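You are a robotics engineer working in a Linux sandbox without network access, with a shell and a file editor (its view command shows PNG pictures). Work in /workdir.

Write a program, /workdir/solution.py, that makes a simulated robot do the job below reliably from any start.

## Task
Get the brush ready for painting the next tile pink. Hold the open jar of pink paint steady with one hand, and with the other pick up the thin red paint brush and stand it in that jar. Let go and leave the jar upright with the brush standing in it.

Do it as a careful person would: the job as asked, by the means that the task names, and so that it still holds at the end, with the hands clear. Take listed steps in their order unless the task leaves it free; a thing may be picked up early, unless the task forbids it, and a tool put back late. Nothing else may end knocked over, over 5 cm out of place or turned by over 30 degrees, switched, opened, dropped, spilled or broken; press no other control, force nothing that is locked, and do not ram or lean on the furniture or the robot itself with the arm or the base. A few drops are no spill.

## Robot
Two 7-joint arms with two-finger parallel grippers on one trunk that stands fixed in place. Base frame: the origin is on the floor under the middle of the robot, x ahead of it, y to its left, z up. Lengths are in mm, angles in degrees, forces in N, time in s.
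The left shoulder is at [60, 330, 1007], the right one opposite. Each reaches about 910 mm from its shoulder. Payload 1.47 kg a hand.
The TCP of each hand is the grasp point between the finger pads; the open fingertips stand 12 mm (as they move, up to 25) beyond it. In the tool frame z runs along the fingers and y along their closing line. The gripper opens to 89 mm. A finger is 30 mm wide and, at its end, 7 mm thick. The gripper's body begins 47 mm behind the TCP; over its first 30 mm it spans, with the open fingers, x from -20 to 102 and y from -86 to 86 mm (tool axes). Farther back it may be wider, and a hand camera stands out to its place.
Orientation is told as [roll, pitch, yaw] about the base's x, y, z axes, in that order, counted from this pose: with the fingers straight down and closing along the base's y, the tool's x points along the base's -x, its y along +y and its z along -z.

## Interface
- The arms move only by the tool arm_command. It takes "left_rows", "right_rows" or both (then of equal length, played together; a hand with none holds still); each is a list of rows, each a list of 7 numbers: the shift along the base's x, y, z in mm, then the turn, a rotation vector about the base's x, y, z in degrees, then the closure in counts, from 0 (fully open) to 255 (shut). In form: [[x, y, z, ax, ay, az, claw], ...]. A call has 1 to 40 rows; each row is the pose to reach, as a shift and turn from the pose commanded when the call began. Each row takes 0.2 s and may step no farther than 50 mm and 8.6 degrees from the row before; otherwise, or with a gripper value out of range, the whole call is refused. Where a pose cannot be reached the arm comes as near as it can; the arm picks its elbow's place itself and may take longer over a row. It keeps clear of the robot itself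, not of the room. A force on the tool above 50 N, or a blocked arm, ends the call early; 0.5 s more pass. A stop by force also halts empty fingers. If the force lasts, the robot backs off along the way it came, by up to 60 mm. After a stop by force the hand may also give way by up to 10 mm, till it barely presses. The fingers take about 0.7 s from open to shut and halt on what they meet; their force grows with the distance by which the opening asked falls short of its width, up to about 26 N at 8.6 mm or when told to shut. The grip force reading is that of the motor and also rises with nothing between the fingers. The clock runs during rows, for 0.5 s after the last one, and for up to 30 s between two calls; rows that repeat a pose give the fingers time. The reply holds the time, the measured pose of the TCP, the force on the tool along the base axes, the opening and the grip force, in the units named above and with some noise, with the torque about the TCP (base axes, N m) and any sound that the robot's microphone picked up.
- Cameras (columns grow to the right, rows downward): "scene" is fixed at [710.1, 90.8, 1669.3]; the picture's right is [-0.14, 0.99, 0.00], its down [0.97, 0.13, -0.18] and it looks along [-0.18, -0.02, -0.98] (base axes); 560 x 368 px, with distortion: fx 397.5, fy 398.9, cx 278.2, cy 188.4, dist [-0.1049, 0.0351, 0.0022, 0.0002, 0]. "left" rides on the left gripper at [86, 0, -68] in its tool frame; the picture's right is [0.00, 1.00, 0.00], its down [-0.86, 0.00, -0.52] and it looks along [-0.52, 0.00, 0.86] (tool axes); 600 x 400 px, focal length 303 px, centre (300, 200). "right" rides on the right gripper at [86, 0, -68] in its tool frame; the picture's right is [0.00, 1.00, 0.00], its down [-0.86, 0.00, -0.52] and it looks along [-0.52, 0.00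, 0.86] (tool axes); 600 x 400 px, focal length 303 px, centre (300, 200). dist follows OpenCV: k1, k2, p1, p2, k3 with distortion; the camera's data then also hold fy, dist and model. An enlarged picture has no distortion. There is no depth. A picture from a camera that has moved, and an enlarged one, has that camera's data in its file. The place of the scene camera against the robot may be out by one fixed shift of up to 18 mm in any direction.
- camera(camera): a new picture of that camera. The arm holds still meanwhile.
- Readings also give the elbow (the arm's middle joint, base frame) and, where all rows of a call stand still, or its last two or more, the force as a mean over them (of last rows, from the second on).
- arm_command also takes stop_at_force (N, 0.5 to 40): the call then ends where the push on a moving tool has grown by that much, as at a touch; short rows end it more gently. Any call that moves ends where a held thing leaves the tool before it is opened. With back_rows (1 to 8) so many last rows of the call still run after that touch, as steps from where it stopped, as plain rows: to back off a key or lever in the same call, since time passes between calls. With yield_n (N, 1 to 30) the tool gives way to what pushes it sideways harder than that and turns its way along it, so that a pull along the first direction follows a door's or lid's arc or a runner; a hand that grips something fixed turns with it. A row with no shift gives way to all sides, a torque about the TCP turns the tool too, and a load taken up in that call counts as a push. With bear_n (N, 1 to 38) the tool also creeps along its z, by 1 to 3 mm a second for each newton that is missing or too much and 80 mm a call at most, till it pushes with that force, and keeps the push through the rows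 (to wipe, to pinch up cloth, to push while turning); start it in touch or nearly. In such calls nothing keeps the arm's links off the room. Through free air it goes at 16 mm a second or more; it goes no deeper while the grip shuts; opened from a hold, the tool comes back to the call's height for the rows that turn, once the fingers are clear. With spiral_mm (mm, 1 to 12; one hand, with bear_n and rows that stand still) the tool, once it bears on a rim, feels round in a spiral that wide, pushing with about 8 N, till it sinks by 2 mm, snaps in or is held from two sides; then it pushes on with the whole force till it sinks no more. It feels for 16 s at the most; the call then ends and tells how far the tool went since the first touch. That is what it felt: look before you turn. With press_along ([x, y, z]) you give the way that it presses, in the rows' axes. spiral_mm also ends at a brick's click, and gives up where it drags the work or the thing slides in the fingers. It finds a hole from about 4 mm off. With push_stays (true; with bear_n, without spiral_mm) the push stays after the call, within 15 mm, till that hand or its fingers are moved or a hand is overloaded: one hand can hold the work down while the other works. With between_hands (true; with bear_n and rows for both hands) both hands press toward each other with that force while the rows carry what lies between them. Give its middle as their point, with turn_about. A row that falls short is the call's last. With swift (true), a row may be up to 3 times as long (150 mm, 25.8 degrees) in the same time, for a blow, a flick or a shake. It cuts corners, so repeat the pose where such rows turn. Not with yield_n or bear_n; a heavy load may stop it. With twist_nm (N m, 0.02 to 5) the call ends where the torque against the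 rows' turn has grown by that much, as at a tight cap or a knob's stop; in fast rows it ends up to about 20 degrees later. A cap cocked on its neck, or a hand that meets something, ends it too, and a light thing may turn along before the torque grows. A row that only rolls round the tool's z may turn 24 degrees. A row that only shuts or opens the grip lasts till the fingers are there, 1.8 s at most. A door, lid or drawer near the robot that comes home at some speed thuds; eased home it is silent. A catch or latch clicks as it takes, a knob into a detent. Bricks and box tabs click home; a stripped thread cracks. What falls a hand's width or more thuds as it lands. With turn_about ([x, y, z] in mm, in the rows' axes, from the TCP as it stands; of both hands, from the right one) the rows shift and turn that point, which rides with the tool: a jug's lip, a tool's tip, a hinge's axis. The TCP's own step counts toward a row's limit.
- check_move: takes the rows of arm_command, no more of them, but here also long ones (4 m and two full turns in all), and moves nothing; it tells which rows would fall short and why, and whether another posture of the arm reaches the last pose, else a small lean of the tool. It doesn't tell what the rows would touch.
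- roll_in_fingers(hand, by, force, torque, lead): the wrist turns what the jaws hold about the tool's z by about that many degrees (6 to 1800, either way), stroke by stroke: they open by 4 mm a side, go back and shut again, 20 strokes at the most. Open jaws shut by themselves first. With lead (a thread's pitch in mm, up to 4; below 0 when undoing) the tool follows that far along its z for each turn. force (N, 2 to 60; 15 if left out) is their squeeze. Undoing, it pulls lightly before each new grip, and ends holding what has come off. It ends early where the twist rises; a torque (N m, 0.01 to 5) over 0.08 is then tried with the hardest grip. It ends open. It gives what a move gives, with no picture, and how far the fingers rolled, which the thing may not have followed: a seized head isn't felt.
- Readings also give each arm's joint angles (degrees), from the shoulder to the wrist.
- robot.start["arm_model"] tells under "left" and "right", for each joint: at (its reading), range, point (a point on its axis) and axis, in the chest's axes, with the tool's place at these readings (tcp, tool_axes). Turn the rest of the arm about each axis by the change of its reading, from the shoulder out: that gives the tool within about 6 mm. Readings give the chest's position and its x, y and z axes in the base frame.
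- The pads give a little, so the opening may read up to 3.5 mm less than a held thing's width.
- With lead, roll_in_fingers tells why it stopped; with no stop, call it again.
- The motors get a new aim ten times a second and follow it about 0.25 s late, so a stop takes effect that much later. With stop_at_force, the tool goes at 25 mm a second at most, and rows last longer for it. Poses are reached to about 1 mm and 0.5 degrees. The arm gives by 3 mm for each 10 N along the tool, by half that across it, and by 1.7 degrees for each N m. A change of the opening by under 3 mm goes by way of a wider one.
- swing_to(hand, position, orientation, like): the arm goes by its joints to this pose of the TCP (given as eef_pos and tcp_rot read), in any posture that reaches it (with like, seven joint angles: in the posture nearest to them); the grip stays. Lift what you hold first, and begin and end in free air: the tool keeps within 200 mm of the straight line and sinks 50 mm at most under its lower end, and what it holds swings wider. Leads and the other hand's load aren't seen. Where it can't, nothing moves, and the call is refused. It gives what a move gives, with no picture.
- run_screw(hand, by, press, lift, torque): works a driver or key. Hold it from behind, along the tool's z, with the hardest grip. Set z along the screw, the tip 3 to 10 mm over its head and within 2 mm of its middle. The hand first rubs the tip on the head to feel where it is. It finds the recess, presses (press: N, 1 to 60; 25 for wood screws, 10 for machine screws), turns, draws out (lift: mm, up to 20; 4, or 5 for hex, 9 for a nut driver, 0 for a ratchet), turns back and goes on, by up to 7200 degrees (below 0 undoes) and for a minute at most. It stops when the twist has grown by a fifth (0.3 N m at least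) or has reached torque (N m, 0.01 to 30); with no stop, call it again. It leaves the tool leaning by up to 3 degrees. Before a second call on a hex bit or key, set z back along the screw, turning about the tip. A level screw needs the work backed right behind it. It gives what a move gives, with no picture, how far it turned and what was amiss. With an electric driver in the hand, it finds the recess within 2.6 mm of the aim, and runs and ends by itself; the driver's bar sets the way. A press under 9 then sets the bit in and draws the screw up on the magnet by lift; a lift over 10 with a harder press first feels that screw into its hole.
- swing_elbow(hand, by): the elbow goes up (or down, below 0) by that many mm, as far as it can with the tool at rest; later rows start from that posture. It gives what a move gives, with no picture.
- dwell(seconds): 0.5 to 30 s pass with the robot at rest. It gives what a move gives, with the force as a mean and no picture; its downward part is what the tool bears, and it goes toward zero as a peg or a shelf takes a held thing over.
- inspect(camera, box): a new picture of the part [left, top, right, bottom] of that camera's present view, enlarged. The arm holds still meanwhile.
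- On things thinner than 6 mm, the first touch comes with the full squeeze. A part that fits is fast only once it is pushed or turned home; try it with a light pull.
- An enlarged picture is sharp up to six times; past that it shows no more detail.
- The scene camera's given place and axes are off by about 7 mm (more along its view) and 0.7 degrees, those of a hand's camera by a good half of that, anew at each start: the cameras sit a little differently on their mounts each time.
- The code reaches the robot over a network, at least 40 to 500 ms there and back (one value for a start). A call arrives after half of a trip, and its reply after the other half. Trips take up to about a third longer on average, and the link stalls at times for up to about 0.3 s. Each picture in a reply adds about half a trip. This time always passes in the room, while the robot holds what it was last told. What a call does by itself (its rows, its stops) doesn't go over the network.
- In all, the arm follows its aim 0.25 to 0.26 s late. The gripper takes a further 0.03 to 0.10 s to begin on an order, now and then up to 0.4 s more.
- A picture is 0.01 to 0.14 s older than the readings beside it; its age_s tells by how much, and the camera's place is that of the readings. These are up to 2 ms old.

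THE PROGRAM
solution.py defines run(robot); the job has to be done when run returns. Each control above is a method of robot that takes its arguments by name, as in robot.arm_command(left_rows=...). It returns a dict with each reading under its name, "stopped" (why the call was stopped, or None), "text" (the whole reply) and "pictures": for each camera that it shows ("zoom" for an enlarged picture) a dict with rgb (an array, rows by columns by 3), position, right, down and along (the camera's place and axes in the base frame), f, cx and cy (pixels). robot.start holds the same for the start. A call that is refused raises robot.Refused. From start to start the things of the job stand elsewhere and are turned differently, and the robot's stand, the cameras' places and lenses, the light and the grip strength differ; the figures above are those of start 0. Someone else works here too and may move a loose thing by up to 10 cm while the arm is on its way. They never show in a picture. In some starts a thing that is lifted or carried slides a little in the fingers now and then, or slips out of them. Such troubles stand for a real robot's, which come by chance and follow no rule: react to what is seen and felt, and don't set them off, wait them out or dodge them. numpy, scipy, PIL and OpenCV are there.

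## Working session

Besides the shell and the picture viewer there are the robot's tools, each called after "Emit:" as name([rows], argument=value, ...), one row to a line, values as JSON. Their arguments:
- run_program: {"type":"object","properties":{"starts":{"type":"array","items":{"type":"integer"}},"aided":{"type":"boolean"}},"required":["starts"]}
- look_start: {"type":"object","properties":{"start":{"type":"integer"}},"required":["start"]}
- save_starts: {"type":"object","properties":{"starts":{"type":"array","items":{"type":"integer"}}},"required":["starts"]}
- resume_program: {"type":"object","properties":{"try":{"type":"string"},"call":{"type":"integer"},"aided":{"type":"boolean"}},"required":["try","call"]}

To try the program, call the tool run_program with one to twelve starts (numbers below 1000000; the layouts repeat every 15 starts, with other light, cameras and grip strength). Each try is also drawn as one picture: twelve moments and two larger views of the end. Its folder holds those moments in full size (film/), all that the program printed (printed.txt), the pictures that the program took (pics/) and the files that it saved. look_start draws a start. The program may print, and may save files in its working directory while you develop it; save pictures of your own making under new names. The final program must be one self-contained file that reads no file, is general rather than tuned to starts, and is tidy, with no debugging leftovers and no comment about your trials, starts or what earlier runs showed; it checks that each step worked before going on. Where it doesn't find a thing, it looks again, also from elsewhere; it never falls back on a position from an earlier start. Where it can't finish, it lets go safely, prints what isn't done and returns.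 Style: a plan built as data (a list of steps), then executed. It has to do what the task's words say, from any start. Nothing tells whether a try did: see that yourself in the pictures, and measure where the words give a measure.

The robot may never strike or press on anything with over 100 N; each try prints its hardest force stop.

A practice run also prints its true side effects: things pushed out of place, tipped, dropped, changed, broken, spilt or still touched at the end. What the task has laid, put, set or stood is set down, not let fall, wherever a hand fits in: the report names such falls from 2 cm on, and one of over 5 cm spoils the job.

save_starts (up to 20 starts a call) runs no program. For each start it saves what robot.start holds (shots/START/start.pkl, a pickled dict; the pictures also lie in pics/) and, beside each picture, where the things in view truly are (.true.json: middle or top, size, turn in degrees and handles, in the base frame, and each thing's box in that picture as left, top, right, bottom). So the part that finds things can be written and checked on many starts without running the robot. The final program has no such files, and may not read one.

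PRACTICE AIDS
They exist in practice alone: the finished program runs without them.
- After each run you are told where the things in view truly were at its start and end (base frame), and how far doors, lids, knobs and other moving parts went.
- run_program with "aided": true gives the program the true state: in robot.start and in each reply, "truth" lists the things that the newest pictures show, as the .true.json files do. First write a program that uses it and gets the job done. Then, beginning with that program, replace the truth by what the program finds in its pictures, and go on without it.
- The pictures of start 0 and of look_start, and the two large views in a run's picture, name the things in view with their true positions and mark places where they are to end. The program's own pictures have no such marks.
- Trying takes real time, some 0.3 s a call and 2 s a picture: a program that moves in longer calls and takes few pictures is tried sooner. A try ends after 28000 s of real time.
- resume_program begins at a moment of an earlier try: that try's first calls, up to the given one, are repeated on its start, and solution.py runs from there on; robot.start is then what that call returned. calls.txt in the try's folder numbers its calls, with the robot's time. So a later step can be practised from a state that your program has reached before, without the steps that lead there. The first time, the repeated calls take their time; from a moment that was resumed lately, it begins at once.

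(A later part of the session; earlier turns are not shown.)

```bash
cd /workdir && cat mk.sh && sh mk.sh && wc -l solution.py && cat src/1_head.py src/2_vision.py
```

```text
cd /workdir
cat src/1_head.py src/2_vision.py src/3_hand.py src/4_job.py > /tmp/lib.py
cp /tmp/lib.py solution.py
[ "$1" = dev ] && cat dev/wrap.py >> solution.py
python3 -c "import solution" && wc -l solution.py
968 solution.py
968 solution.py
"""Hold the jar of pink paint steady and stand the thin red brush in it, bristles down.

Lengths are in mm and angles in degrees, in the robot's base frame unless said otherwise.
"""

import itertools
from collections import Counter
from typing import Callable, NamedTuple

import cv2
import numpy as np
from scipy import ndimage
from scipy.optimize import least_squares
from scipy.spatial.transform import Rotation

UP = np.array([0.0, 0.0, 1.0])

# The gripper, in its tool frame.
TOOL_AT_REST = np.diag([-1.0, 1.0, -1.0])
CAMERA_SEAT = np.array([86.0, 0.0, -68.0])
CAMERA_LOOK = np.array([-0.517, 0.0, 0.856])
FULLY_OPEN = 89.0
FINGER_REACH = 25.0
FINGER_HALF_WIDTH = 15.0
TOUCH = 3.0     # N

# The arms: how high and how far from a shoulder they can work, and an untwisted posture.
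WORK_HEIGHTS = (680.0, 950.0)
WORK_REACH = 1000.0
EASY_POSTURE = (35.0, 0.0, 130.0, 0.0, -35.0, 0.0)

# The jar. Its pink neck is given as rings: depth under the mouth and radius.
JAR_HEIGHT = 69.0
JAR_DEPTH = 66.0
JAR_WIDTH = 47.5
JAR_INNER_RADIUS = 19.5
JAR_NECK = ((0.0, 22.7), (10.0, 23.4), (30.0, 24.4))
JAR_GRIP_DEPTH = 18.0
JAR_OPENING = 74.0
JAR_SQUEEZE = 6.0

# The brush, measured from where its red handle meets the ferrule.
HANDLE_LENGTH = 158.5
HEAD_LENGTH = 44.5
HANDLE_RADIUS = 3.2
BRUSH_MIDDLE = (HEAD_LENGTH - HANDLE_LENGTH) / 2
BRUSH_GRIP_PLACES = (-102.0, -122.0, -82.0, -135.0)
BRUSH_GRIP_TILT = 45.0
BRUSH_TURN_PLACES = (-57.0, -35.0, -80.0, -105.0)
BRUSH_TURN_TILTS = (25.0, 0.0, -20.0, 40.0)
BRUSH_OPENING = 12.0
MOST_ASKEW = 45.0

# The brush in the jar: its lean, and how far its tip stands beyond the jar's axis.
LEAN = 22.0
TIP_OFFSET = 14.0
RESTING_LEAN = 29.0

# Where a hand looks from: heading inward of its line from the shoulder, tilt, roll, distance.
JAR_VIEWS = ((-5, 45, 0, 330), (35, 55, 0, 240), (5, 75, 0, 280))
BRUSH_VIEWS = ((-15, 15, 15, 350), (50, 25, -15, 280), (15, 40, 0, 300))

# Ways to hold the jar (heading, tilt) and the brush in it (heading, roll), the best first.
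JAR_STANCES = ((20, 80), (10, 80), (0, 80), (20, 68), (5, 68), (-10, 80))
BRUSH_STANCES = ((30, 40), (20, 30), (40, 50), (15, 15), (10, 30), (45, 40), (0, 15))

TRIES_PER_STEP = 5


class Setback(Exception):
    """A step did not work; the plan takes the job up again at an earlier step."""


class Slipped(Setback):
    """The brush has left the fingers."""


# ---------------------------------------------------------------- geometry

def unit(vector):
    return vector / np.linalg.norm(vector, axis=-1, keepdims=True)


def level(vector):
    return vector * (1 - UP)


def distance(a, b):
    return float(np.linalg.norm(a - b))


def angle(a, b):
    return float(np.degrees(np.arccos(np.clip(unit(a) @ unit(b), -1, 1))))


def turn(rotation_vector):
    return Rotation.from_rotvec(rotation_vector, degrees=True).as_matrix()


def turn_between(start_axes, end_axes):
    return Rotation.from_matrix(end_axes @ start_axes.T).as_rotvec(degrees=True)


def frame(z, x_hint):
    """Axes with the given z and with x as near to the hint as can be."""
    x = unit(x_hint - z * (x_hint @ z))
    return np.column_stack([x, np.cross(z, x), z])


def pointing(way, tilt):
    """Tool axes with the fingers tilted from downward toward a way, the camera on that side."""
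    down = unit(way * way[2] - UP)
    sin, cos = np.sin(np.radians(tilt)), np.cos(np.radians(tilt))
    return frame(down * cos + way * sin, way * cos - down * sin)


class Brush(NamedTuple):
    """Where the handle meets the ferrule, and the direction toward the bristles."""
    ferrule: np.ndarray
    axis: np.ndarray

    def at(self, along):
        return self.ferrule + along * self.axis

    @property
    def tip(self):
        return self.at(HEAD_LENGTH)

    @property
    def middle(self):
        return self.at(BRUSH_MIDDLE)

    def other_end_first(self):
        return Brush(self.at(-HANDLE_LENGTH), -self.axis)


class Pose(NamedTuple):
    """The place of a TCP and its tool axes, as columns."""
    position: np.ndarray
    axes: np.ndarray

    def shifted(self, by):
        return Pose(self.position + by, self.axes)

    def backed(self, by):
        return self.shifted(-by * self.axes[:, 2])

    def toward(self, other, share):
        return Pose(self.position + share * (other.position - self.position),
                    turn(share * turn_between(self.axes, other.axes)) @ self.axes)

    def to_tool(self, brush):
        return Brush((brush.ferrule - self.position) @ self.axes, brush.axis @ self.axes)

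    def to_base(self, brush):
        return Brush(self.position + self.axes @ brush.ferrule, self.axes @ brush.axis)


def finger_corner(axes):
    """The lowest point of the fingertips, in the tool frame."""
    return np.array([-FINGER_HALF_WIDTH * np.clip(5 * axes[2, 0], -1, 1), 0.0, FINGER_REACH])


def aligning(held, axis, finger_way):
    """Tool axes that turn a held brush along an axis, with the fingers slanting toward a way."""
    return frame(axis, finger_way) @ frame(held.axis, np.array([0.0, 0.0, 1.0])).T


def placing(tool_point, place, axes):
    """The pose with these axes that brings a point of the tool frame to a place."""
    return Pose(place - axes @ tool_point, axes)


def viewpoint(target, axes, away):
    return placing(CAMERA_SEAT + away * CAMERA_LOOK, target, axes)


# ---------------------------------------------------------------- cameras

class View:
    """An undistorted picture with its camera; mount corrects the camera's shift and turn."""

    def __init__(self, picture, mount=(0.0,) * 6):
        axes = np.column_stack([picture[key] for key in ("right", "down", "along")])
        self.position = picture["position"] + axes @ mount[:3]
        self.axes = axes @ turn(mount[3:])
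        self.focal = np.array([picture["f"], picture.get("fy", picture["f"])])
        self.centre = np.array([picture["cx"], picture["cy"]]) - 0.5
        self.rgb = np.ascontiguousarray(picture["rgb"], dtype=np.uint8)
        self.size = np.array(self.rgb.shape[1::-1])
        if np.any(picture.get("dist")):
            lens = np.eye(3)
            lens[:2, :2], lens[:2, 2] = np.diag(self.focal), self.centre
            self.rgb = cv2.undistort(self.rgb, lens, np.asarray(picture["dist"], float))

    def pixels(self, points):
        local = (points - self.position) @ self.axes
        return self.centre + self.focal * local[..., :2] / np.maximum(local[..., 2:], 1.0)

    def rays(self, pixels):
        flat = (pixels - self.centre) / self.focal
        return unit(np.concatenate([flat, np.ones_like(flat[..., :1])], -1) @ self.axes.T)

    def at_height(self, pixels, height):
        rays = self.rays(pixels)
        return self.position + rays * (height - self.position[2]) / rays[..., 2:]

    def colours(self, grid):
        """The colours seen at a grid of points; black outside the picture."""
        pixels = self.pixels(grid).astype(np.float32)
        return cv2.remap(self.rgb, pixels, None, cv2.INTER_LINEAR).astype(np.float32)


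def matched_pixels(pictures):
    """For each pair of pictures, the pixels of the features that both show."""
    sift, found, pairs = cv2.SIFT_create(2000, contrastThreshold=0.02), [], []
    for picture in pictures:
        grey = cv2.cvtColor(View(picture).rgb, cv2.COLOR_RGB2GRAY)
        points, marks = sift.detectAndCompute(grey, None)
        found.append((np.array([point.pt for point in points]), marks))
    for i, j in itertools.combinations(range(len(pictures)), 2):
        if min(len(found[i][0]), len(found[j][0])) < 10:
            continue
        good = [best for best, second in cv2.BFMatcher().knnMatch(found[i][1], found[j][1], k=2)
                if best.distance < 0.75 * second.distance]
        here = found[i][0][[match.queryIdx for match in good]]
        there = found[j][0][[match.trainIdx for match in good]]
        off_fingers = np.linalg.norm(here - there, axis=1) > 3
        pairs.append((i, j, here[off_fingers], there[off_fingers]))
    return pairs


def fit_mount(pictures):
    """The shift and turn of a hand camera on its seat that make its rays to features meet."""
    pairs = matched_pixels(pictures)

    def misses(mount):
        views, out = [View(picture, mount) for picture in pictures], [np.zeros(0)]
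        for i, j, here, there in pairs:
            a, b = views[i].rays(here), views[j].rays(there)
            base = views[j].position - views[i].position
            scale = np.linalg.norm(np.hstack([np.cross(a, base), np.cross(b, base)]), axis=1)
            out.append(views[i].focal[0] * (np.cross(a, b) @ base) / (scale + 1e-6))
        return np.concatenate(out)

    mount, usual = np.zeros(6), np.array([3, 3, 3, 0.3, 0.3, 0.3])
    for limit in (12.0, 3.0, 1.0):
        kept = np.abs(misses(mount)) < limit
        mount = least_squares(lambda x: np.r_[misses(x)[kept], 0.3 * x / usual], mount,
                              loss="soft_l1", f_scale=0.3, x_scale=usual).x
    return mount


# ---------------------------------------------------------------- seeing the jar

def pink_outlines(view):
    """Outlines of the largest patches of the paint's pink."""
    smooth = cv2.GaussianBlur(view.rgb.astype(np.float32) / 255, (0, 0), 0.7)
    hue, saturation, value = cv2.split(cv2.cvtColor(smooth, cv2.COLOR_RGB2HSV))
    chroma = saturation * value
    coloured = (saturation > 0.27) & (chroma > 0.07)
    labels, _ = ndimage.label(coloured & (hue > 303) & (hue < 349))
    areas = np.bincount(labels.ravel())[1:]
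    for index in np.argsort(-areas)[:4]:
        patch = labels == index + 1
        alike = np.abs((hue - np.median(hue[patch]) + 180) % 360 - 180) < 14
        patch = ndimage.binary_propagation(patch, mask=coloured & alike)
        patch &= chroma > 0.52 * np.median(chroma[patch])
        patch = ndimage.binary_opening(ndimage.binary_fill_holes(patch)).astype(np.uint8)
        if patch.sum() > 80:
            outlines = cv2.findContours(patch, cv2.RETR_EXTERNAL, cv2.CHAIN_APPROX_NONE)[0]
            yield max(outlines, key=cv2.contourArea)[:, 0].astype(float)


def neck_misses(mouth, view, outline):
    """How far, in mm, each outline pixel lies outside the neck of an upright jar."""
    angles = np.linspace(0, 2 * np.pi, 72, endpoint=False)
    ring = np.column_stack([np.cos(angles), np.sin(angles), 0 * angles])
    neck = np.vstack([mouth + radius * ring - depth * UP for depth, radius in JAR_NECK])
    extent = (view.pixels(neck) @ ring[:, :2].T).max(axis=0)
    outside = (outline @ ring[:, :2].T - extent).max(axis=1) + 0.5
    return outside * ((mouth - view.position) @ view.axes[:, 2]) / view.focal[0]


def fit_jar(sightings, guess):
    return least_squares(lambda x: np.concatenate([neck_misses(x, *seen) for seen in sightings]),
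                         guess, loss="cauchy", f_scale=0.7).x


def jars_in(view):
    """The middle of the mouth and the outline of each pink patch that has the jar's shape."""
    for outline in pink_outlines(view):
        rays = view.rays(outline)
        ray = unit(rays.mean(axis=0))
        away = 0.55 * JAR_WIDTH / np.median(np.linalg.norm(rays - ray, axis=1))
        mouth = fit_jar([(view, outline)], view.position + away * ray + 15 * UP)
        close = np.abs(neck_misses(mouth, view, outline)) < 1.0 + 0.6 * away / view.focal[0]
        if close.mean() > 0.65:
            yield mouth, outline


def shows_jar(view, mouth):
    return any(np.median(np.abs(neck_misses(mouth, view, outline))) < 4
               for outline in pink_outlines(view) if len(outline) > 150)


def measure_jar(views, guess, within):
    """The jar's mouth as the last view shows it, refined by the views that agree, or None."""
    seen = [(mouth, view, outline) for view in views for mouth, outline in jars_in(view)]
    latest = [mouth for mouth, view, _ in seen
              if view is views[-1] and distance(mouth, guess) < within]
    if not latest:
        return None
    return fit_jar([(view, outline) for _, view, outline in seen
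                    if np.median(np.abs(neck_misses(latest[0], view, outline))) < 3], latest[0])


# ---------------------------------------------------------------- seeing the brush

def redness(colours):
    red, green, blue = np.moveaxis(colours, -1, 0)
    return np.clip((red - np.maximum(green, blue) - 1.3 * np.abs(green - blue)) / (red + 15), 0, 1)


def thin_red(red, cell):
    """From 0 to 1: how much each cell looks like a thin red line that runs down the columns."""
    core = ndimage.uniform_filter1d(red, max(1, round(2.25 / cell)), axis=1)
    flank = round(6.2 / cell)
    beside = np.maximum(np.roll(core, flank, axis=1), np.roll(core, -flank, axis=1))
    return np.clip((core - beside) / 0.3, 0, 1)


def spot_brush(view, centre, radius):
    """The likeliest brush lying level with a point and near it, either end first, or None."""
    cell = 1.5
    count = int(radius / cell)
    x, y = np.meshgrid(*[np.arange(-count, count + 1) * cell] * 2)
    red = redness(view.colours(centre + np.dstack([x, y, 0 * x])))
    best, brush = 0.4, None
    for heading in range(0, 180, 2):
        spin = cv2.getRotationMatrix2D((count, count), heading, 1)
        lines = thin_red(cv2.warpAffine(red, spin, red.shape), cell)
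        _, score, _, place = cv2.minMaxLoc(cv2.blur(lines, (1, int(HANDLE_LENGTH / cell))))
        if score > best:
            middle = centre + np.r_[(np.array(place) - count) @ spin[:, :2] * cell, 0]
            axis = np.r_[spin[1, :2], 0]
            best, brush = score, Brush(middle + axis * HANDLE_LENGTH / 2, axis)
    return brush


class Trace(NamedTuple):
    """The stretch of red handle that one view shows."""
    eye: np.ndarray
    rays: np.ndarray        # to its two ends, the one toward the bristles last
    length: float
    widening: float         # toward the bristles
    shows_ferrule: bool


def trace_handle(view, guess, spread):
    """The handle as a view shows it within so many mm beside a guess, or None."""
    along, cell = np.arange(-HANDLE_LENGTH - 40, 45, 0.5), 0.25
    side = unit(np.cross(guess.axis, guess.ferrule - view.position))

    def strip(offsets, half_width):
        across = np.arange(-half_width, half_width + cell / 2, cell)
        grid = guess.at(along[:, None, None]) + (offsets[:, None] + across)[..., None] * side
        return across, view.colours(grid)

    across, colours = strip(0 * along, spread + 8)
    lines = thin_red(redness(colours), cell)
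    rows, columns = np.nonzero((lines > 0.5) & (np.abs(across) <= spread))
    slopes, bins = np.arange(-0.25, 0.25, 0.005), np.arange(-80, 80, 0.5)
    votes = np.array([np.histogram(across[columns] - slope * along[rows], bins)[0]
                      for slope in slopes], float)
    votes = ndimage.gaussian_filter1d(votes, 4, axis=1)
    slope, offset = np.unravel_index(votes.argmax(), votes.shape)
    offsets = bins[offset] + 0.25 + slopes[slope] * along

    across, colours = strip(offsets, 8)
    core = np.abs(across) <= 1.5
    on_handle = thin_red(redness(colours), cell)[:, core].mean(axis=1) > 0.55
    runs, _ = ndimage.label(ndimage.binary_closing(on_handle, np.ones(41)))
    rows = np.flatnonzero(on_handle & (runs == np.bincount(runs, on_handle & (runs > 0)).argmax()))
    if len(rows) < 16:
        return None

    chroma = (colours[..., 0] - colours[..., 1:].max(axis=-1)) * (np.abs(across) < 5.5)
    filled = chroma[rows] >= 0.5 * chroma[rows].max(axis=1, keepdims=True)
    low, high = across[filled.argmax(axis=1)], across[::-1][filled[:, ::-1].argmax(axis=1)]
    middles = offsets[rows] + (low + high) / 2
    line = least_squares(lambda x: np.polyval(x, along[rows]) - middles,
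                         np.polyfit(along[rows], middles, 1), loss="cauchy", f_scale=0.3).x

    profile = chroma[:, core].mean(axis=1)
    ends = rows[profile[rows] >= 0.5 * np.median(profile[rows[-30:]])][[0, -1]]
    points = guess.at(along[ends, None]) + np.polyval(line, along[ends, None]) * side
    beyond = colours[min(ends[1] + 6, len(along) - 1):ends[1] + 20, core].reshape(-1, 3)
    beyond = np.median(beyond, axis=0)
    handle_red = np.median(colours[rows[-30:]][:, core, 0])
    pale = beyond.min() > 0.7 * beyond.max() and beyond.max() > 0.4 * handle_red
    tail, _, head = np.array_split(high - low, 3)
    return Trace(view.position, unit(points - view.position), float(np.ptp(along[ends])),
                 float(np.median(head) - np.median(tail)), bool(pale))


def traces_of(views, guess, spread):
    traces = [trace_handle(view, guess, spread) for view in views]
    return [trace for trace in traces if trace]


def fit_brush(traces, guess, doubt):
    """The brush that fits the traces best, and its worst miss.

    doubt gives, for a brush, the weighted misses against what else is known of it.
    """
    sideways = np.linalg.svd(guess.axis[None])[2][1:]

    def brush_of(x):
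        return Brush(guess.ferrule + x[:3], unit(guess.axis + x[3:] @ sideways / 100))

    def misses(brush):
        out = []
        for trace in traces:
            normals = unit(np.cross(trace.rays, brush.axis))
            out.extend(normals @ (brush.ferrule - trace.eye))
            unseen = np.cross(normals[1], trace.rays[1]) @ (brush.ferrule - trace.eye)
            out.append(0.4 * (unseen if trace.shows_ferrule else min(unseen, 0.0)))
        return np.array(out)

    best = least_squares(lambda x: np.r_[misses(brush_of(x)) / 0.3, doubt(brush_of(x)), x / 50],
                         np.zeros(5)).x
    return brush_of(best), np.abs(misses(brush_of(best))).max()


def measure_lying_brush(views, guess):
    """The lying brush from several views, with the bristle end told from the tail, or None."""
    def headness(brush):
        return sum(np.clip(trace.widening, -2, 2) + trace.shows_ferrule
                   for trace in traces_of(views, brush, 20))

    guess = max((guess, guess.other_end_first()), key=headness)
    traces = [trace for trace in traces_of(views, guess, 20) if trace.length > 50]
    if len(traces) < 2 or traces[-1].eye is not views[-1].position:
        return None
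    brush, miss = fit_brush(traces, guess, lambda brush: [brush.axis[2] / 0.2])
    return brush if miss < 2.5 and abs(brush.middle[2] - guess.middle[2]) < 45 else None


def measure_held_brush(views, guess, pinch):
    """The held brush, which may have slid and turned at the pinch since the guess, or None."""
    def doubt(brush):
        return np.r_[np.cross(brush.axis, guess.at(pinch) - brush.ferrule) / 2,
                     (brush.at(pinch) - guess.at(pinch)) / 6, (brush.axis - guess.axis) / 0.06]

    traces = traces_of(views, guess, 25)
    if not traces:
        return None
    brush, miss = fit_brush(traces, guess, doubt)
    return brush if miss < 3 else None


def measure_standing_brush(views, mouth, way):
    """The brush that leans in the jar, sought first with its tip toward a way, or None."""
    for heading in sorted(range(-150, 181, 30), key=abs):
        toward = turn(heading * UP) @ way
        axis = pointing(toward, RESTING_LEAN)[:, 2]
        tip = mouth - JAR_DEPTH * UP + JAR_INNER_RADIUS * toward
        guess = Brush(tip - HEAD_LENGTH * axis, axis)
        traces = [trace._replace(shows_ferrule=False) for trace in traces_of(views, guess, 25)
                  if trace.length > 30]
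        if len(traces) >= 2:
            brush, _ = fit_brush(traces, guess, lambda brush, tip=tip: (brush.tip - tip) / 5)
            at_rim = brush.at((mouth[2] - brush.ferrule[2]) / brush.axis[2])
            if (distance(at_rim, mouth) < JAR_WIDTH / 2
                    and distance(brush.tip, mouth - JAR_DEPTH * UP) < JAR_WIDTH * 0.7):
                return brush
    return None
```

```bash
cd /workdir && cat src/3_hand.py src/4_job.py
```

```text
# ---------------------------------------------------------------- the hands

class Hand:
    """One arm with its gripper and its camera."""

    def __init__(self, robot, side):
        self.robot, self.side, self.reply = robot, side, robot.start
        self.shoulder = np.add(robot.start["chest position"],
                               robot.start["arm_model"][side]["point"][0])
        self.inward = -np.sign(self.shoulder[1])
        self.aim, self.opening = self.pose, self.gap
        self.mount, self.album = np.zeros(6), []

    @property
    def pose(self):
        turned = Rotation.from_euler("xyz", self.reply[f"{self.side}_tcp_rot"], degrees=True)
        return Pose(np.array(self.reply[f"{self.side}_eef_pos"]), turned.as_matrix() @ TOOL_AT_REST)

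    @property
    def gap(self):
        return self.reply[f"{self.side}_finger_gap"]

    def way_to(self, place, heading=0.0):
        """The level direction from the shoulder to a place, turned inward by a heading."""
        return turn(self.inward * heading * UP) @ unit(level(place - self.shoulder))

    def rows(self, poses):
        closure = int(np.clip(round(255 * (1 - self.opening / FULLY_OPEN)), 0, 255))
        rows, turned = [], np.zeros(3)
        for pose in poses:
            short = turn_between(self.aim.axes, pose.axes)
            turned = short if distance(short, turned) < 180 else short - 360 * unit(short)
            rows.append([*(pose.position - self.aim.position).tolist(), *turned.tolist(), closure])
        return {f"{self.side}_rows": rows}

    def path(self, goals, step, turn_step):
        poses = [self.aim]
        for goal in goals:
            last = poses[-1]
            count = 1 + int(max(distance(goal.position, last.position) / step,
                                np.linalg.norm(turn_between(last.axes, goal.axes)) / turn_step))
            poses += [last.toward(goal, (k + 1) / count) for k in range(count)]
        return poses

    def can_follow(self, *goals):
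        rows = self.rows(self.path(goals, 60, 15)[1:41])
        return "fall short" not in self.robot.check_move(**rows)["text"]

    def settle(self, seconds):
        self.reply = self.robot.dwell(seconds=seconds)

    def touched(self):
        """Tell whether a guard's touch ended the last call; any other stop is a setback."""
        stopped = self.reply["stopped"]
        if stopped:
            self.settle(1.5)
            self.aim = self.pose
            if "as was asked" not in stopped:
                raise (Slipped if "left the tool" in stopped else Setback)(stopped)
        return bool(stopped)

    def move(self, *goals, step=30, **guard):
        """Go straight from goal to goal and come to rest; tell whether a touch ended it."""
        poses = self.path(goals, step, 7)[1:] + [goals[-1]] * 3
        while poses:
            batch, poses = poses[:24], poses[24:]
            self.reply = self.robot.arm_command(**self.rows(batch), **guard)
            self.aim = batch[-1]
            if self.touched():
                return True
        if distance(self.pose.position, self.aim.position) > 6:
            raise Setback(f"the {self.side} hand fell short of its goal")
        return False

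    def approach(self, goal):
        if self.move(goal, stop_at_force=TOUCH):
            raise Setback(f"the {self.side} hand met something on its way")

    def rise_to(self, height):
        if self.aim.position[2] < height:
            self.move(self.aim.shifted((height - self.aim.position[2]) * UP), step=15)

    def swing(self, *choices):
        """Go by the joints to the first of these poses that the arm can take."""
        for pose in choices:
            way = self.way_to(pose.backed(250).position)
            posture = [float(self.inward * np.degrees(np.arctan2(way[1], way[0]))), *EASY_POSTURE]
            angles = Rotation.from_matrix(pose.axes @ TOOL_AT_REST.T).as_euler("xyz", degrees=True)
            try:
                self.reply = self.robot.swing_to(hand=self.side, position=pose.position.tolist(),
                                                 orientation=angles.tolist(), like=posture)
            except self.robot.Refused:
                continue
            self.aim = pose
            self.touched()
            self.settle(0.5)
            return
        raise Setback(f"the {self.side} hand cannot reach the place")

    def open_to(self, opening):
        self.opening = opening
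        self.reply = self.robot.arm_command(**self.rows([self.aim] * 3))

    def look(self):
        return View(self.robot.camera(camera=self.side)["pictures"][self.side], self.mount)

    def look_and_calibrate(self):
        """Add a picture to the album, refit the camera's mount and return the album's views."""
        self.album.append(self.robot.camera(camera=self.side)["pictures"][self.side])
        if len(self.album) >= 3:
            self.mount = fit_mount(self.album)
        return [View(picture, self.mount) for picture in self.album]

    def face(self, target, heading, tilt, roll, away):
        """Aim the camera at a target, with more tilt where the reach calls for it."""
        way = self.way_to(target, heading)
        rolled = turn(self.inward * roll * way)
        self.swing(*[viewpoint(target, rolled @ pointing(way, tilt + more), away)
                     for more in (0, 15, -15, 30, 45)])

    def survey(self, target, viewpoints):
        self.album = []
        for place in viewpoints:
            self.face(target, *place)
            views = self.look_and_calibrate()
        return views

    def look_around(self, places):
        """Views from where the hand is, of the whole scene, and then from over each place."""
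        yield self.look()
        yield View(self.robot.camera(camera="scene")["pictures"]["scene"])
        for place in places:
            self.face(place, 0, 30, 0, 380)
            yield self.look()


# ---------------------------------------------------------------- the job

class Job:
    """What is known of the jar and the brush, and the steps that work on them."""

    def __init__(self, robot):
        self.jar_hand, self.brush_hand = Hand(robot, "left"), Hand(robot, "right")
        self.mouth = None       # the middle of the jar's mouth
        self.brush = None       # the brush where it was last seen
        self.home = None        # the brush where it can be laid down
        self.held = None        # the brush in the tool frame, while it is held
        self.pinch = None       # where along the brush the fingers hold it
        self.stance = BRUSH_STANCES[0]
        self.holds_jar = False
        self.brush_stands = False
        self.attempt = 0        # how often the present step has failed

    def in_turn(self, choices):
        """The choices, beginning with another one at each attempt."""
        first = self.attempt % len(choices)
        return choices[first:] + choices[:first]

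    # The jar

    def find_jar(self):
        hand = self.jar_hand
        lookouts = [np.array([700.0, y, np.mean(WORK_HEIGHTS)]) for y in (150, -50, 400)]
        for view in hand.look_around(lookouts):
            for guess, _ in jars_in(view):
                if (WORK_HEIGHTS[0] < guess[2] < WORK_HEIGHTS[1]
                        and distance(guess, hand.shoulder) < WORK_REACH):
                    self.mouth = measure_jar(hand.survey(guess - 30 * UP, JAR_VIEWS), guess, 150)
                    if self.mouth is not None:
                        return
        raise Setback("the jar of pink paint is not to be seen")

    def confirm_jar(self, views, within):
        mouth = measure_jar(views, self.mouth, within)
        if mouth is None:
            raise Setback("the jar is not seen upright where it stood")
        return mouth

    def jar_grip(self, axes):
        return Pose(self.mouth - JAR_GRIP_DEPTH * UP, axes).backed(5)

    def hold_jar(self):
        hand = self.jar_hand
        hand.open_to(JAR_OPENING)
        for heading, tilt in self.in_turn(JAR_STANCES):
            grip = self.jar_grip(pointing(hand.way_to(self.mouth, heading), tilt))
            clear, near = grip.backed(120).shifted(50 * UP), grip.backed(75)
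            if hand.can_follow(clear, near, grip.backed(-8)):
                break
        else:
            raise Setback("the jar is out of reach")
        hand.move(clear)
        self.confirm_jar([hand.look()], 15)
        try:
            hand.approach(near)
            self.mouth = self.confirm_jar(hand.look_and_calibrate(), 10)
            hand.approach(self.jar_grip(grip.axes))
            self.close_on_jar()
        except Setback:
            hand.open_to(JAR_OPENING)
            hand.move(hand.aim.backed(50), clear, step=15)
            raise

    def close_on_jar(self):
        hand = self.jar_hand
        if not shows_jar(hand.look(), self.mouth):
            raise Setback("the jar is not seen between the fingers")
        hand.open_to(JAR_WIDTH + 5)
        hand.open_to(JAR_WIDTH - JAR_SQUEEZE)
        if abs(hand.gap - JAR_WIDTH) > 4:
            raise Setback("the fingers did not close on the jar")
        across = hand.pose.axes[:, 1]
        self.mouth += across * ((hand.pose.position - self.mouth) @ across)
        self.holds_jar = True

    def release_jar(self):
        hand = self.jar_hand
        hand.open_to(JAR_WIDTH + 5)
        hand.open_to(JAR_OPENING)
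        if hand.gap < JAR_OPENING - 8:
            raise Setback("the fingers do not open from the jar")
        self.holds_jar = False
        hand.move(hand.aim.backed(75), hand.aim.backed(130).shifted(50 * UP), step=15)

    # The brush on the table

    def find_brush(self):
        hand = self.brush_hand
        self.free_brush_hand()
        if self.brush_stands:
            return
        height = self.mouth[2] - JAR_HEIGHT + HANDLE_RADIUS
        lookouts = [np.array([550.0, y, height]) for y in (-100, -300, 50)]
        for view in hand.look_around(self.in_turn(lookouts)):
            guess = spot_brush(view, lookouts[0], 450)
            if guess and distance(level(guess.middle), level(self.mouth)) > JAR_WIDTH:
                views = hand.survey(guess.middle, BRUSH_VIEWS)
                guess = spot_brush(views[-1], guess.middle, 230)
                self.brush = guess and measure_lying_brush(views, guess)
                if self.brush:
                    self.home = self.home or self.lined_up_brush()
                    return
        raise Setback("the red brush is not to be seen on the table")

    def free_brush_hand(self):
        """Empty the brush hand and take it clear of the jar and the table."""
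        hand = self.brush_hand
        if self.held:
            self.lay_brush_down()
        above_jar = hand.pose.position - self.mouth
        if above_jar[2] > 0 and np.linalg.norm(level(above_jar)) < 150:
            self.back_off_brush()
        if not self.brush_stands:
            hand.rise_to(self.mouth[2] + 90)

    def lined_up_brush(self):
        """The brush as it lies, or turned about its middle if it lies too askew to the arm."""
        way = self.brush_hand.way_to(self.brush.middle, 15)
        if angle(self.brush.axis, way) < MOST_ASKEW:
            return self.brush
        return Brush(self.brush.middle - BRUSH_MIDDLE * way, way)

    def line_up_brush(self):
        self.pinch = self.in_turn(BRUSH_TURN_PLACES)[0]
        self.brush_hand.swing(*[self.over_brush(pointing(self.brush.axis, tilt), 90)
                                for tilt in self.in_turn(BRUSH_TURN_TILTS)])
        self.grip_brush()
        self.find_brush()
        if self.brush_lies_askew():
            raise Setback("the brush still lies askew")

    def pick_up_brush(self):
        hand = self.brush_hand
        self.pinch = self.in_turn(BRUSH_GRIP_PLACES)[0]
        axes = pointing(self.brush.axis, BRUSH_GRIP_TILT)
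        hand.swing(self.over_brush(axes, 90), self.over_brush(axes, 70))
        grip = self.over_brush(axes, -HANDLE_RADIUS)
        self.choose_stance(grip, grip.to_tool(self.brush))
        self.grip_brush()

    def over_brush(self, axes, height):
        """The pose with the fingertips so high over the handle's axis, at the place to pinch."""
        return placing(finger_corner(axes), self.brush.at(self.pinch) + height * UP, axes)

    def confirm_brush(self):
        brush = measure_lying_brush(self.brush_hand.look_and_calibrate(), self.brush)
        if not brush or distance(brush.ferrule, self.brush.ferrule) > 15:
            raise Setback("the brush is not seen where it lay")
        self.brush = brush

    def grip_brush(self):
        """From above it, bring the fingertips down beside the lying handle, pinch it and lift."""
        hand, axes = self.brush_hand, self.brush_hand.aim.axes
        hand.open_to(BRUSH_OPENING)
        for height in (22, 14):
            self.confirm_brush()
            hand.approach(self.over_brush(axes, height))
        hand.settle(1.0)
        hand.move(self.over_brush(axes, -2.5 * HANDLE_RADIUS), step=1.5, stop_at_force=TOUCH)
        if hand.pose.position[2] > self.over_brush(axes, 2).position[2]:
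            raise Setback("the fingers met something beside the brush")
        hand.open_to(0)
        if not HANDLE_RADIUS < hand.gap < 2.5 * HANDLE_RADIUS:
            hand.open_to(BRUSH_OPENING)
            raise Setback("the fingers did not close on the brush")
        self.held = hand.pose.to_tool(self.brush)
        hand.move(hand.aim.shifted(35 * UP), step=12)
        self.check_grip(hand)

    def lay_brush_down(self):
        hand = self.brush_hand
        rest = self.lying(self.held, self.home.middle)
        hanging = hand.pose.position[2] - hand.pose.to_base(self.held).tip[2]
        hand.rise_to(self.mouth[2] + 20 + hanging)
        if hand.can_follow(rest.shifted(70 * UP), rest):
            hand.move(rest.shifted(70 * UP), step=20)
        else:
            hand.swing(rest.shifted(90 * UP))
        hand.approach(rest.shifted(15 * UP))
        hand.move(rest.shifted(-8 * UP), step=1.5, stop_at_force=TOUCH)
        hand.open_to(BRUSH_OPENING)
        self.held = None

    # The brush in the hand

    def check_grip(self, *hands):
        """See with these hands' cameras how the brush now sits in the fingers."""
        pose = self.brush_hand.pose
        if self.brush_hand.gap < HANDLE_RADIUS / 2:
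            raise Slipped("the fingers are empty")
        views = [hand.look() for hand in hands]
        brush = measure_held_brush(views, pose.to_base(self.held), self.pinch)
        if not brush:
            raise Setback("the brush is not seen in the fingers")
        self.brush, self.held = brush, pose.to_tool(brush)

    def lying(self, held, middle):
        """The pose that has the held brush level, with its middle at a place."""
        return placing(held.middle, middle, aligning(held, unit(level(self.home.axis)), -UP))

    def upright(self, held, tip):
        """The pose that has the held brush at its lean, bristles down, with its tip at a place."""
        hand, (heading, roll) = self.brush_hand, self.stance
        upper_side, _, axis = pointing(hand.way_to(self.mouth, heading), LEAN).T
        axes = aligning(held, axis, turn(hand.inward * roll * axis) @ upper_side)
        return placing(held.tip, tip, axes)

    def in_jar(self, held, depth):
        """The pose with the tip so deep under the mouth; it nears the far wall as it sinks."""
        way = self.brush_hand.way_to(self.mouth, self.stance[0])
        offset = TIP_OFFSET * np.clip(depth / JAR_DEPTH, 0, 1)
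        return self.upright(held, self.mouth - depth * UP + offset * way)

    def way_to_jar(self, held):
        """The poses that turn the brush upright low over the table and bring it over the jar."""
        along = unit(level(self.mouth - self.home.middle))
        inboard = frame(along, level(self.home.middle))[:, 0]
        turning, over = self.home.middle + 70 * inboard + 45 * UP, self.mouth + 25 * UP
        return [self.lying(held, turning), self.upright(held, turning + 60 * along + 15 * UP),
                self.upright(held, over - 130 * along + 50 * inboard), self.upright(held, over)]

    def choose_stance(self, start, held):
        for self.stance in BRUSH_STANCES:
            end = self.in_jar(held, JAR_DEPTH + 5)
            if self.brush_hand.can_follow(start, *self.way_to_jar(held), end, end.backed(100)):
                return
        raise Setback("the arm cannot carry the brush from there to the jar")

    def carry_brush(self):
        hand = self.brush_hand
        self.choose_stance(hand.aim, self.held)
        for leg in (slice(0, 2), slice(2, 3), slice(3, 4)):
            hand.move(*self.way_to_jar(self.held)[leg], step=20)
            self.check_grip(hand)

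    # The brush in the jar

    def stand_brush(self):
        hand = self.brush_hand
        try:
            for depth in (-6, 25):
                hand.approach(self.in_jar(self.held, depth))
                self.check_grip(hand, self.jar_hand)
            if distance(level(self.brush.tip), level(self.mouth)) > JAR_INNER_RADIUS:
                raise Setback("the bristles are not inside the jar")
            hand.move(self.in_jar(self.held, JAR_DEPTH + 2), step=2.5, stop_at_force=TOUCH)
            if hand.pose.to_base(self.held).tip[2] > self.mouth[2] - JAR_DEPTH + 15:
                raise Setback("the brush met something above the jar's floor")
        except Slipped:
            raise
        except Setback:
            brush = hand.pose.to_base(self.held)
            out = (self.mouth[2] + 20 - brush.tip[2]) / brush.axis[2]
            hand.move(hand.aim.shifted(out * brush.axis), step=5)
            raise

    def release_brush(self):
        self.brush_hand.open_to(BRUSH_OPENING)
        self.held = None
        self.back_off_brush()
        if not self.brush_stands:
            raise Setback("the brush is not seen standing in the jar")

    def back_off_brush(self):
        hand = self.brush_hand
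        hand.open_to(2 * BRUSH_OPENING)
        hand.move(hand.aim.backed(130), step=10)
        self.look_into_jar()

    def look_into_jar(self):
        views = [self.brush_hand.look(), self.jar_hand.look()]
        way = self.brush_hand.way_to(self.mouth, self.stance[0])
        self.brush = measure_standing_brush(views, self.mouth, way)
        self.brush_stands = bool(self.brush)

    def check_result(self):
        self.confirm_jar([self.jar_hand.look()], 15)
        self.look_into_jar()
        if not self.brush_stands:
            raise Setback("the brush is not seen standing in the jar")

    # When a step is needed

    def brush_is_outside(self):
        return not self.brush_stands

    def brush_lies_askew(self):
        return not self.brush_stands and self.lined_up_brush() is not self.brush

    def jar_is_held(self):
        return self.holds_jar


# ---------------------------------------------------------------- the plan

class Step(NamedTuple):
    goal: str
    action: Callable
    retry_from: Callable
    needed: Callable = lambda job: True


PLAN = [
    Step("find the jar of pink paint", Job.find_jar, Job.find_jar),
    Step("hold the jar steady", Job.hold_jar, Job.find_jar),
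    Step("find the thin red brush", Job.find_brush, Job.find_brush),
    Step("lay the brush in line", Job.line_up_brush, Job.find_brush, Job.brush_lies_askew),
    Step("pick up the brush", Job.pick_up_brush, Job.find_brush, Job.brush_is_outside),
    Step("carry the brush over the jar", Job.carry_brush, Job.find_brush, Job.brush_is_outside),
    Step("stand the brush in the jar", Job.stand_brush, Job.stand_brush, Job.brush_is_outside),
    Step("let go of the brush", Job.release_brush, Job.find_brush, Job.brush_is_outside),
    Step("let go of the jar", Job.release_jar, Job.release_jar, Job.jar_is_held),
    Step("see the brush stand in the upright jar", Job.check_result, Job.check_result),
]


def give_up(job, steps_left, troubles):
    """Put the brush down, let go of the jar and tell what is not done."""
    if job.holds_jar:
        for action in (job.free_brush_hand, job.release_jar):
            try:
                action()
            except troubles as trouble:
                print(f"While letting go: {trouble}")
    print("Not done:", "; ".join(step.goal for step in steps_left))


def run(robot):
    job, index, troubles = Job(robot), 0, (Setback, robot.Refused)
    actions, failures = [step.action for step in PLAN], Counter()
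    while index < len(PLAN):
        step = PLAN[index]
        job.attempt = failures[step]
        try:
            if step.needed(job):
                step.action(job)
            index += 1
        except troubles as trouble:
            print(f"Could not {step.goal}: {trouble}")
            failed, retry_from = step, step.retry_from
            if isinstance(trouble, Slipped) and job.held:
                failed, retry_from, job.held = Slipped, Job.find_brush, None
            failures[failed] += 1
            index = actions.index(retry_from)
            if failures[failed] == TRIES_PER_STEP:
                give_up(job, PLAN[index:], troubles)
                return
    print("Done: the brush stands in the upright jar and both hands are clear.")
```

```bash
cd /workdir && (python3 -m pyflakes solution.py 2>&1 | head; python3 -m pycodestyle --max-line-length=100 solution.py 2>&1 | head); awk 'length>100{print FILENAME": "FNR}' solution.py; python3 - <<'E'
import ast,re
src=open('solution.py').read()
t=ast.parse(src)
names=set()
for n in ast.walk(t):
    if isinstance(n,(ast.FunctionDef,ast.ClassDef)): names.add(n.name)
for n in t.body:
    if isinstance(n,ast.Assign):
        for x in n.targets: names.add(x.id)
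    if isinstance(n,(ast.Import,ast.ImportFrom)):
        for a in n.names: names.add(a.asname or a.name)
for k in sorted(names):
    c=len(re.findall(r'\b'+re.escape(k)+r'\b',src))
    if c<2: print('unused',k)
E
grep -n -B3 -A2 "^# -----" solution.py | head -90
```

```text
python3.13: No module named pyflakes
python3.13: No module named pycodestyle
unused at_height
unused run
75-    """The brush has left the fingers."""
76-
77-
78:# ---------------------------------------------------------------- geometry
79-
80-def unit(vector):
--
175-    return placing(CAMERA_SEAT + away * CAMERA_LOOK, target, axes)
176-
177-
178:# ---------------------------------------------------------------- cameras
179-
180-class View:
--
251-    return mount
252-
253-
254:# ---------------------------------------------------------------- seeing the jar
255-
256-def pink_outlines(view):
--
315-                    if np.median(np.abs(neck_misses(latest[0], view, outline))) < 3], latest[0])
316-
317-
318:# ---------------------------------------------------------------- seeing the brush
319-
320-def redness(colours):
--
478-    return None
479-
480-
481:# ---------------------------------------------------------------- the hands
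482-
483-class Hand:
--
614-            yield self.look()
615-
616-
617:# ---------------------------------------------------------------- the job
618-
619-class Job:
--
911-        return self.holds_jar
912-
913-
914:# ---------------------------------------------------------------- the plan
915-
916-class Step(NamedTuple):
```

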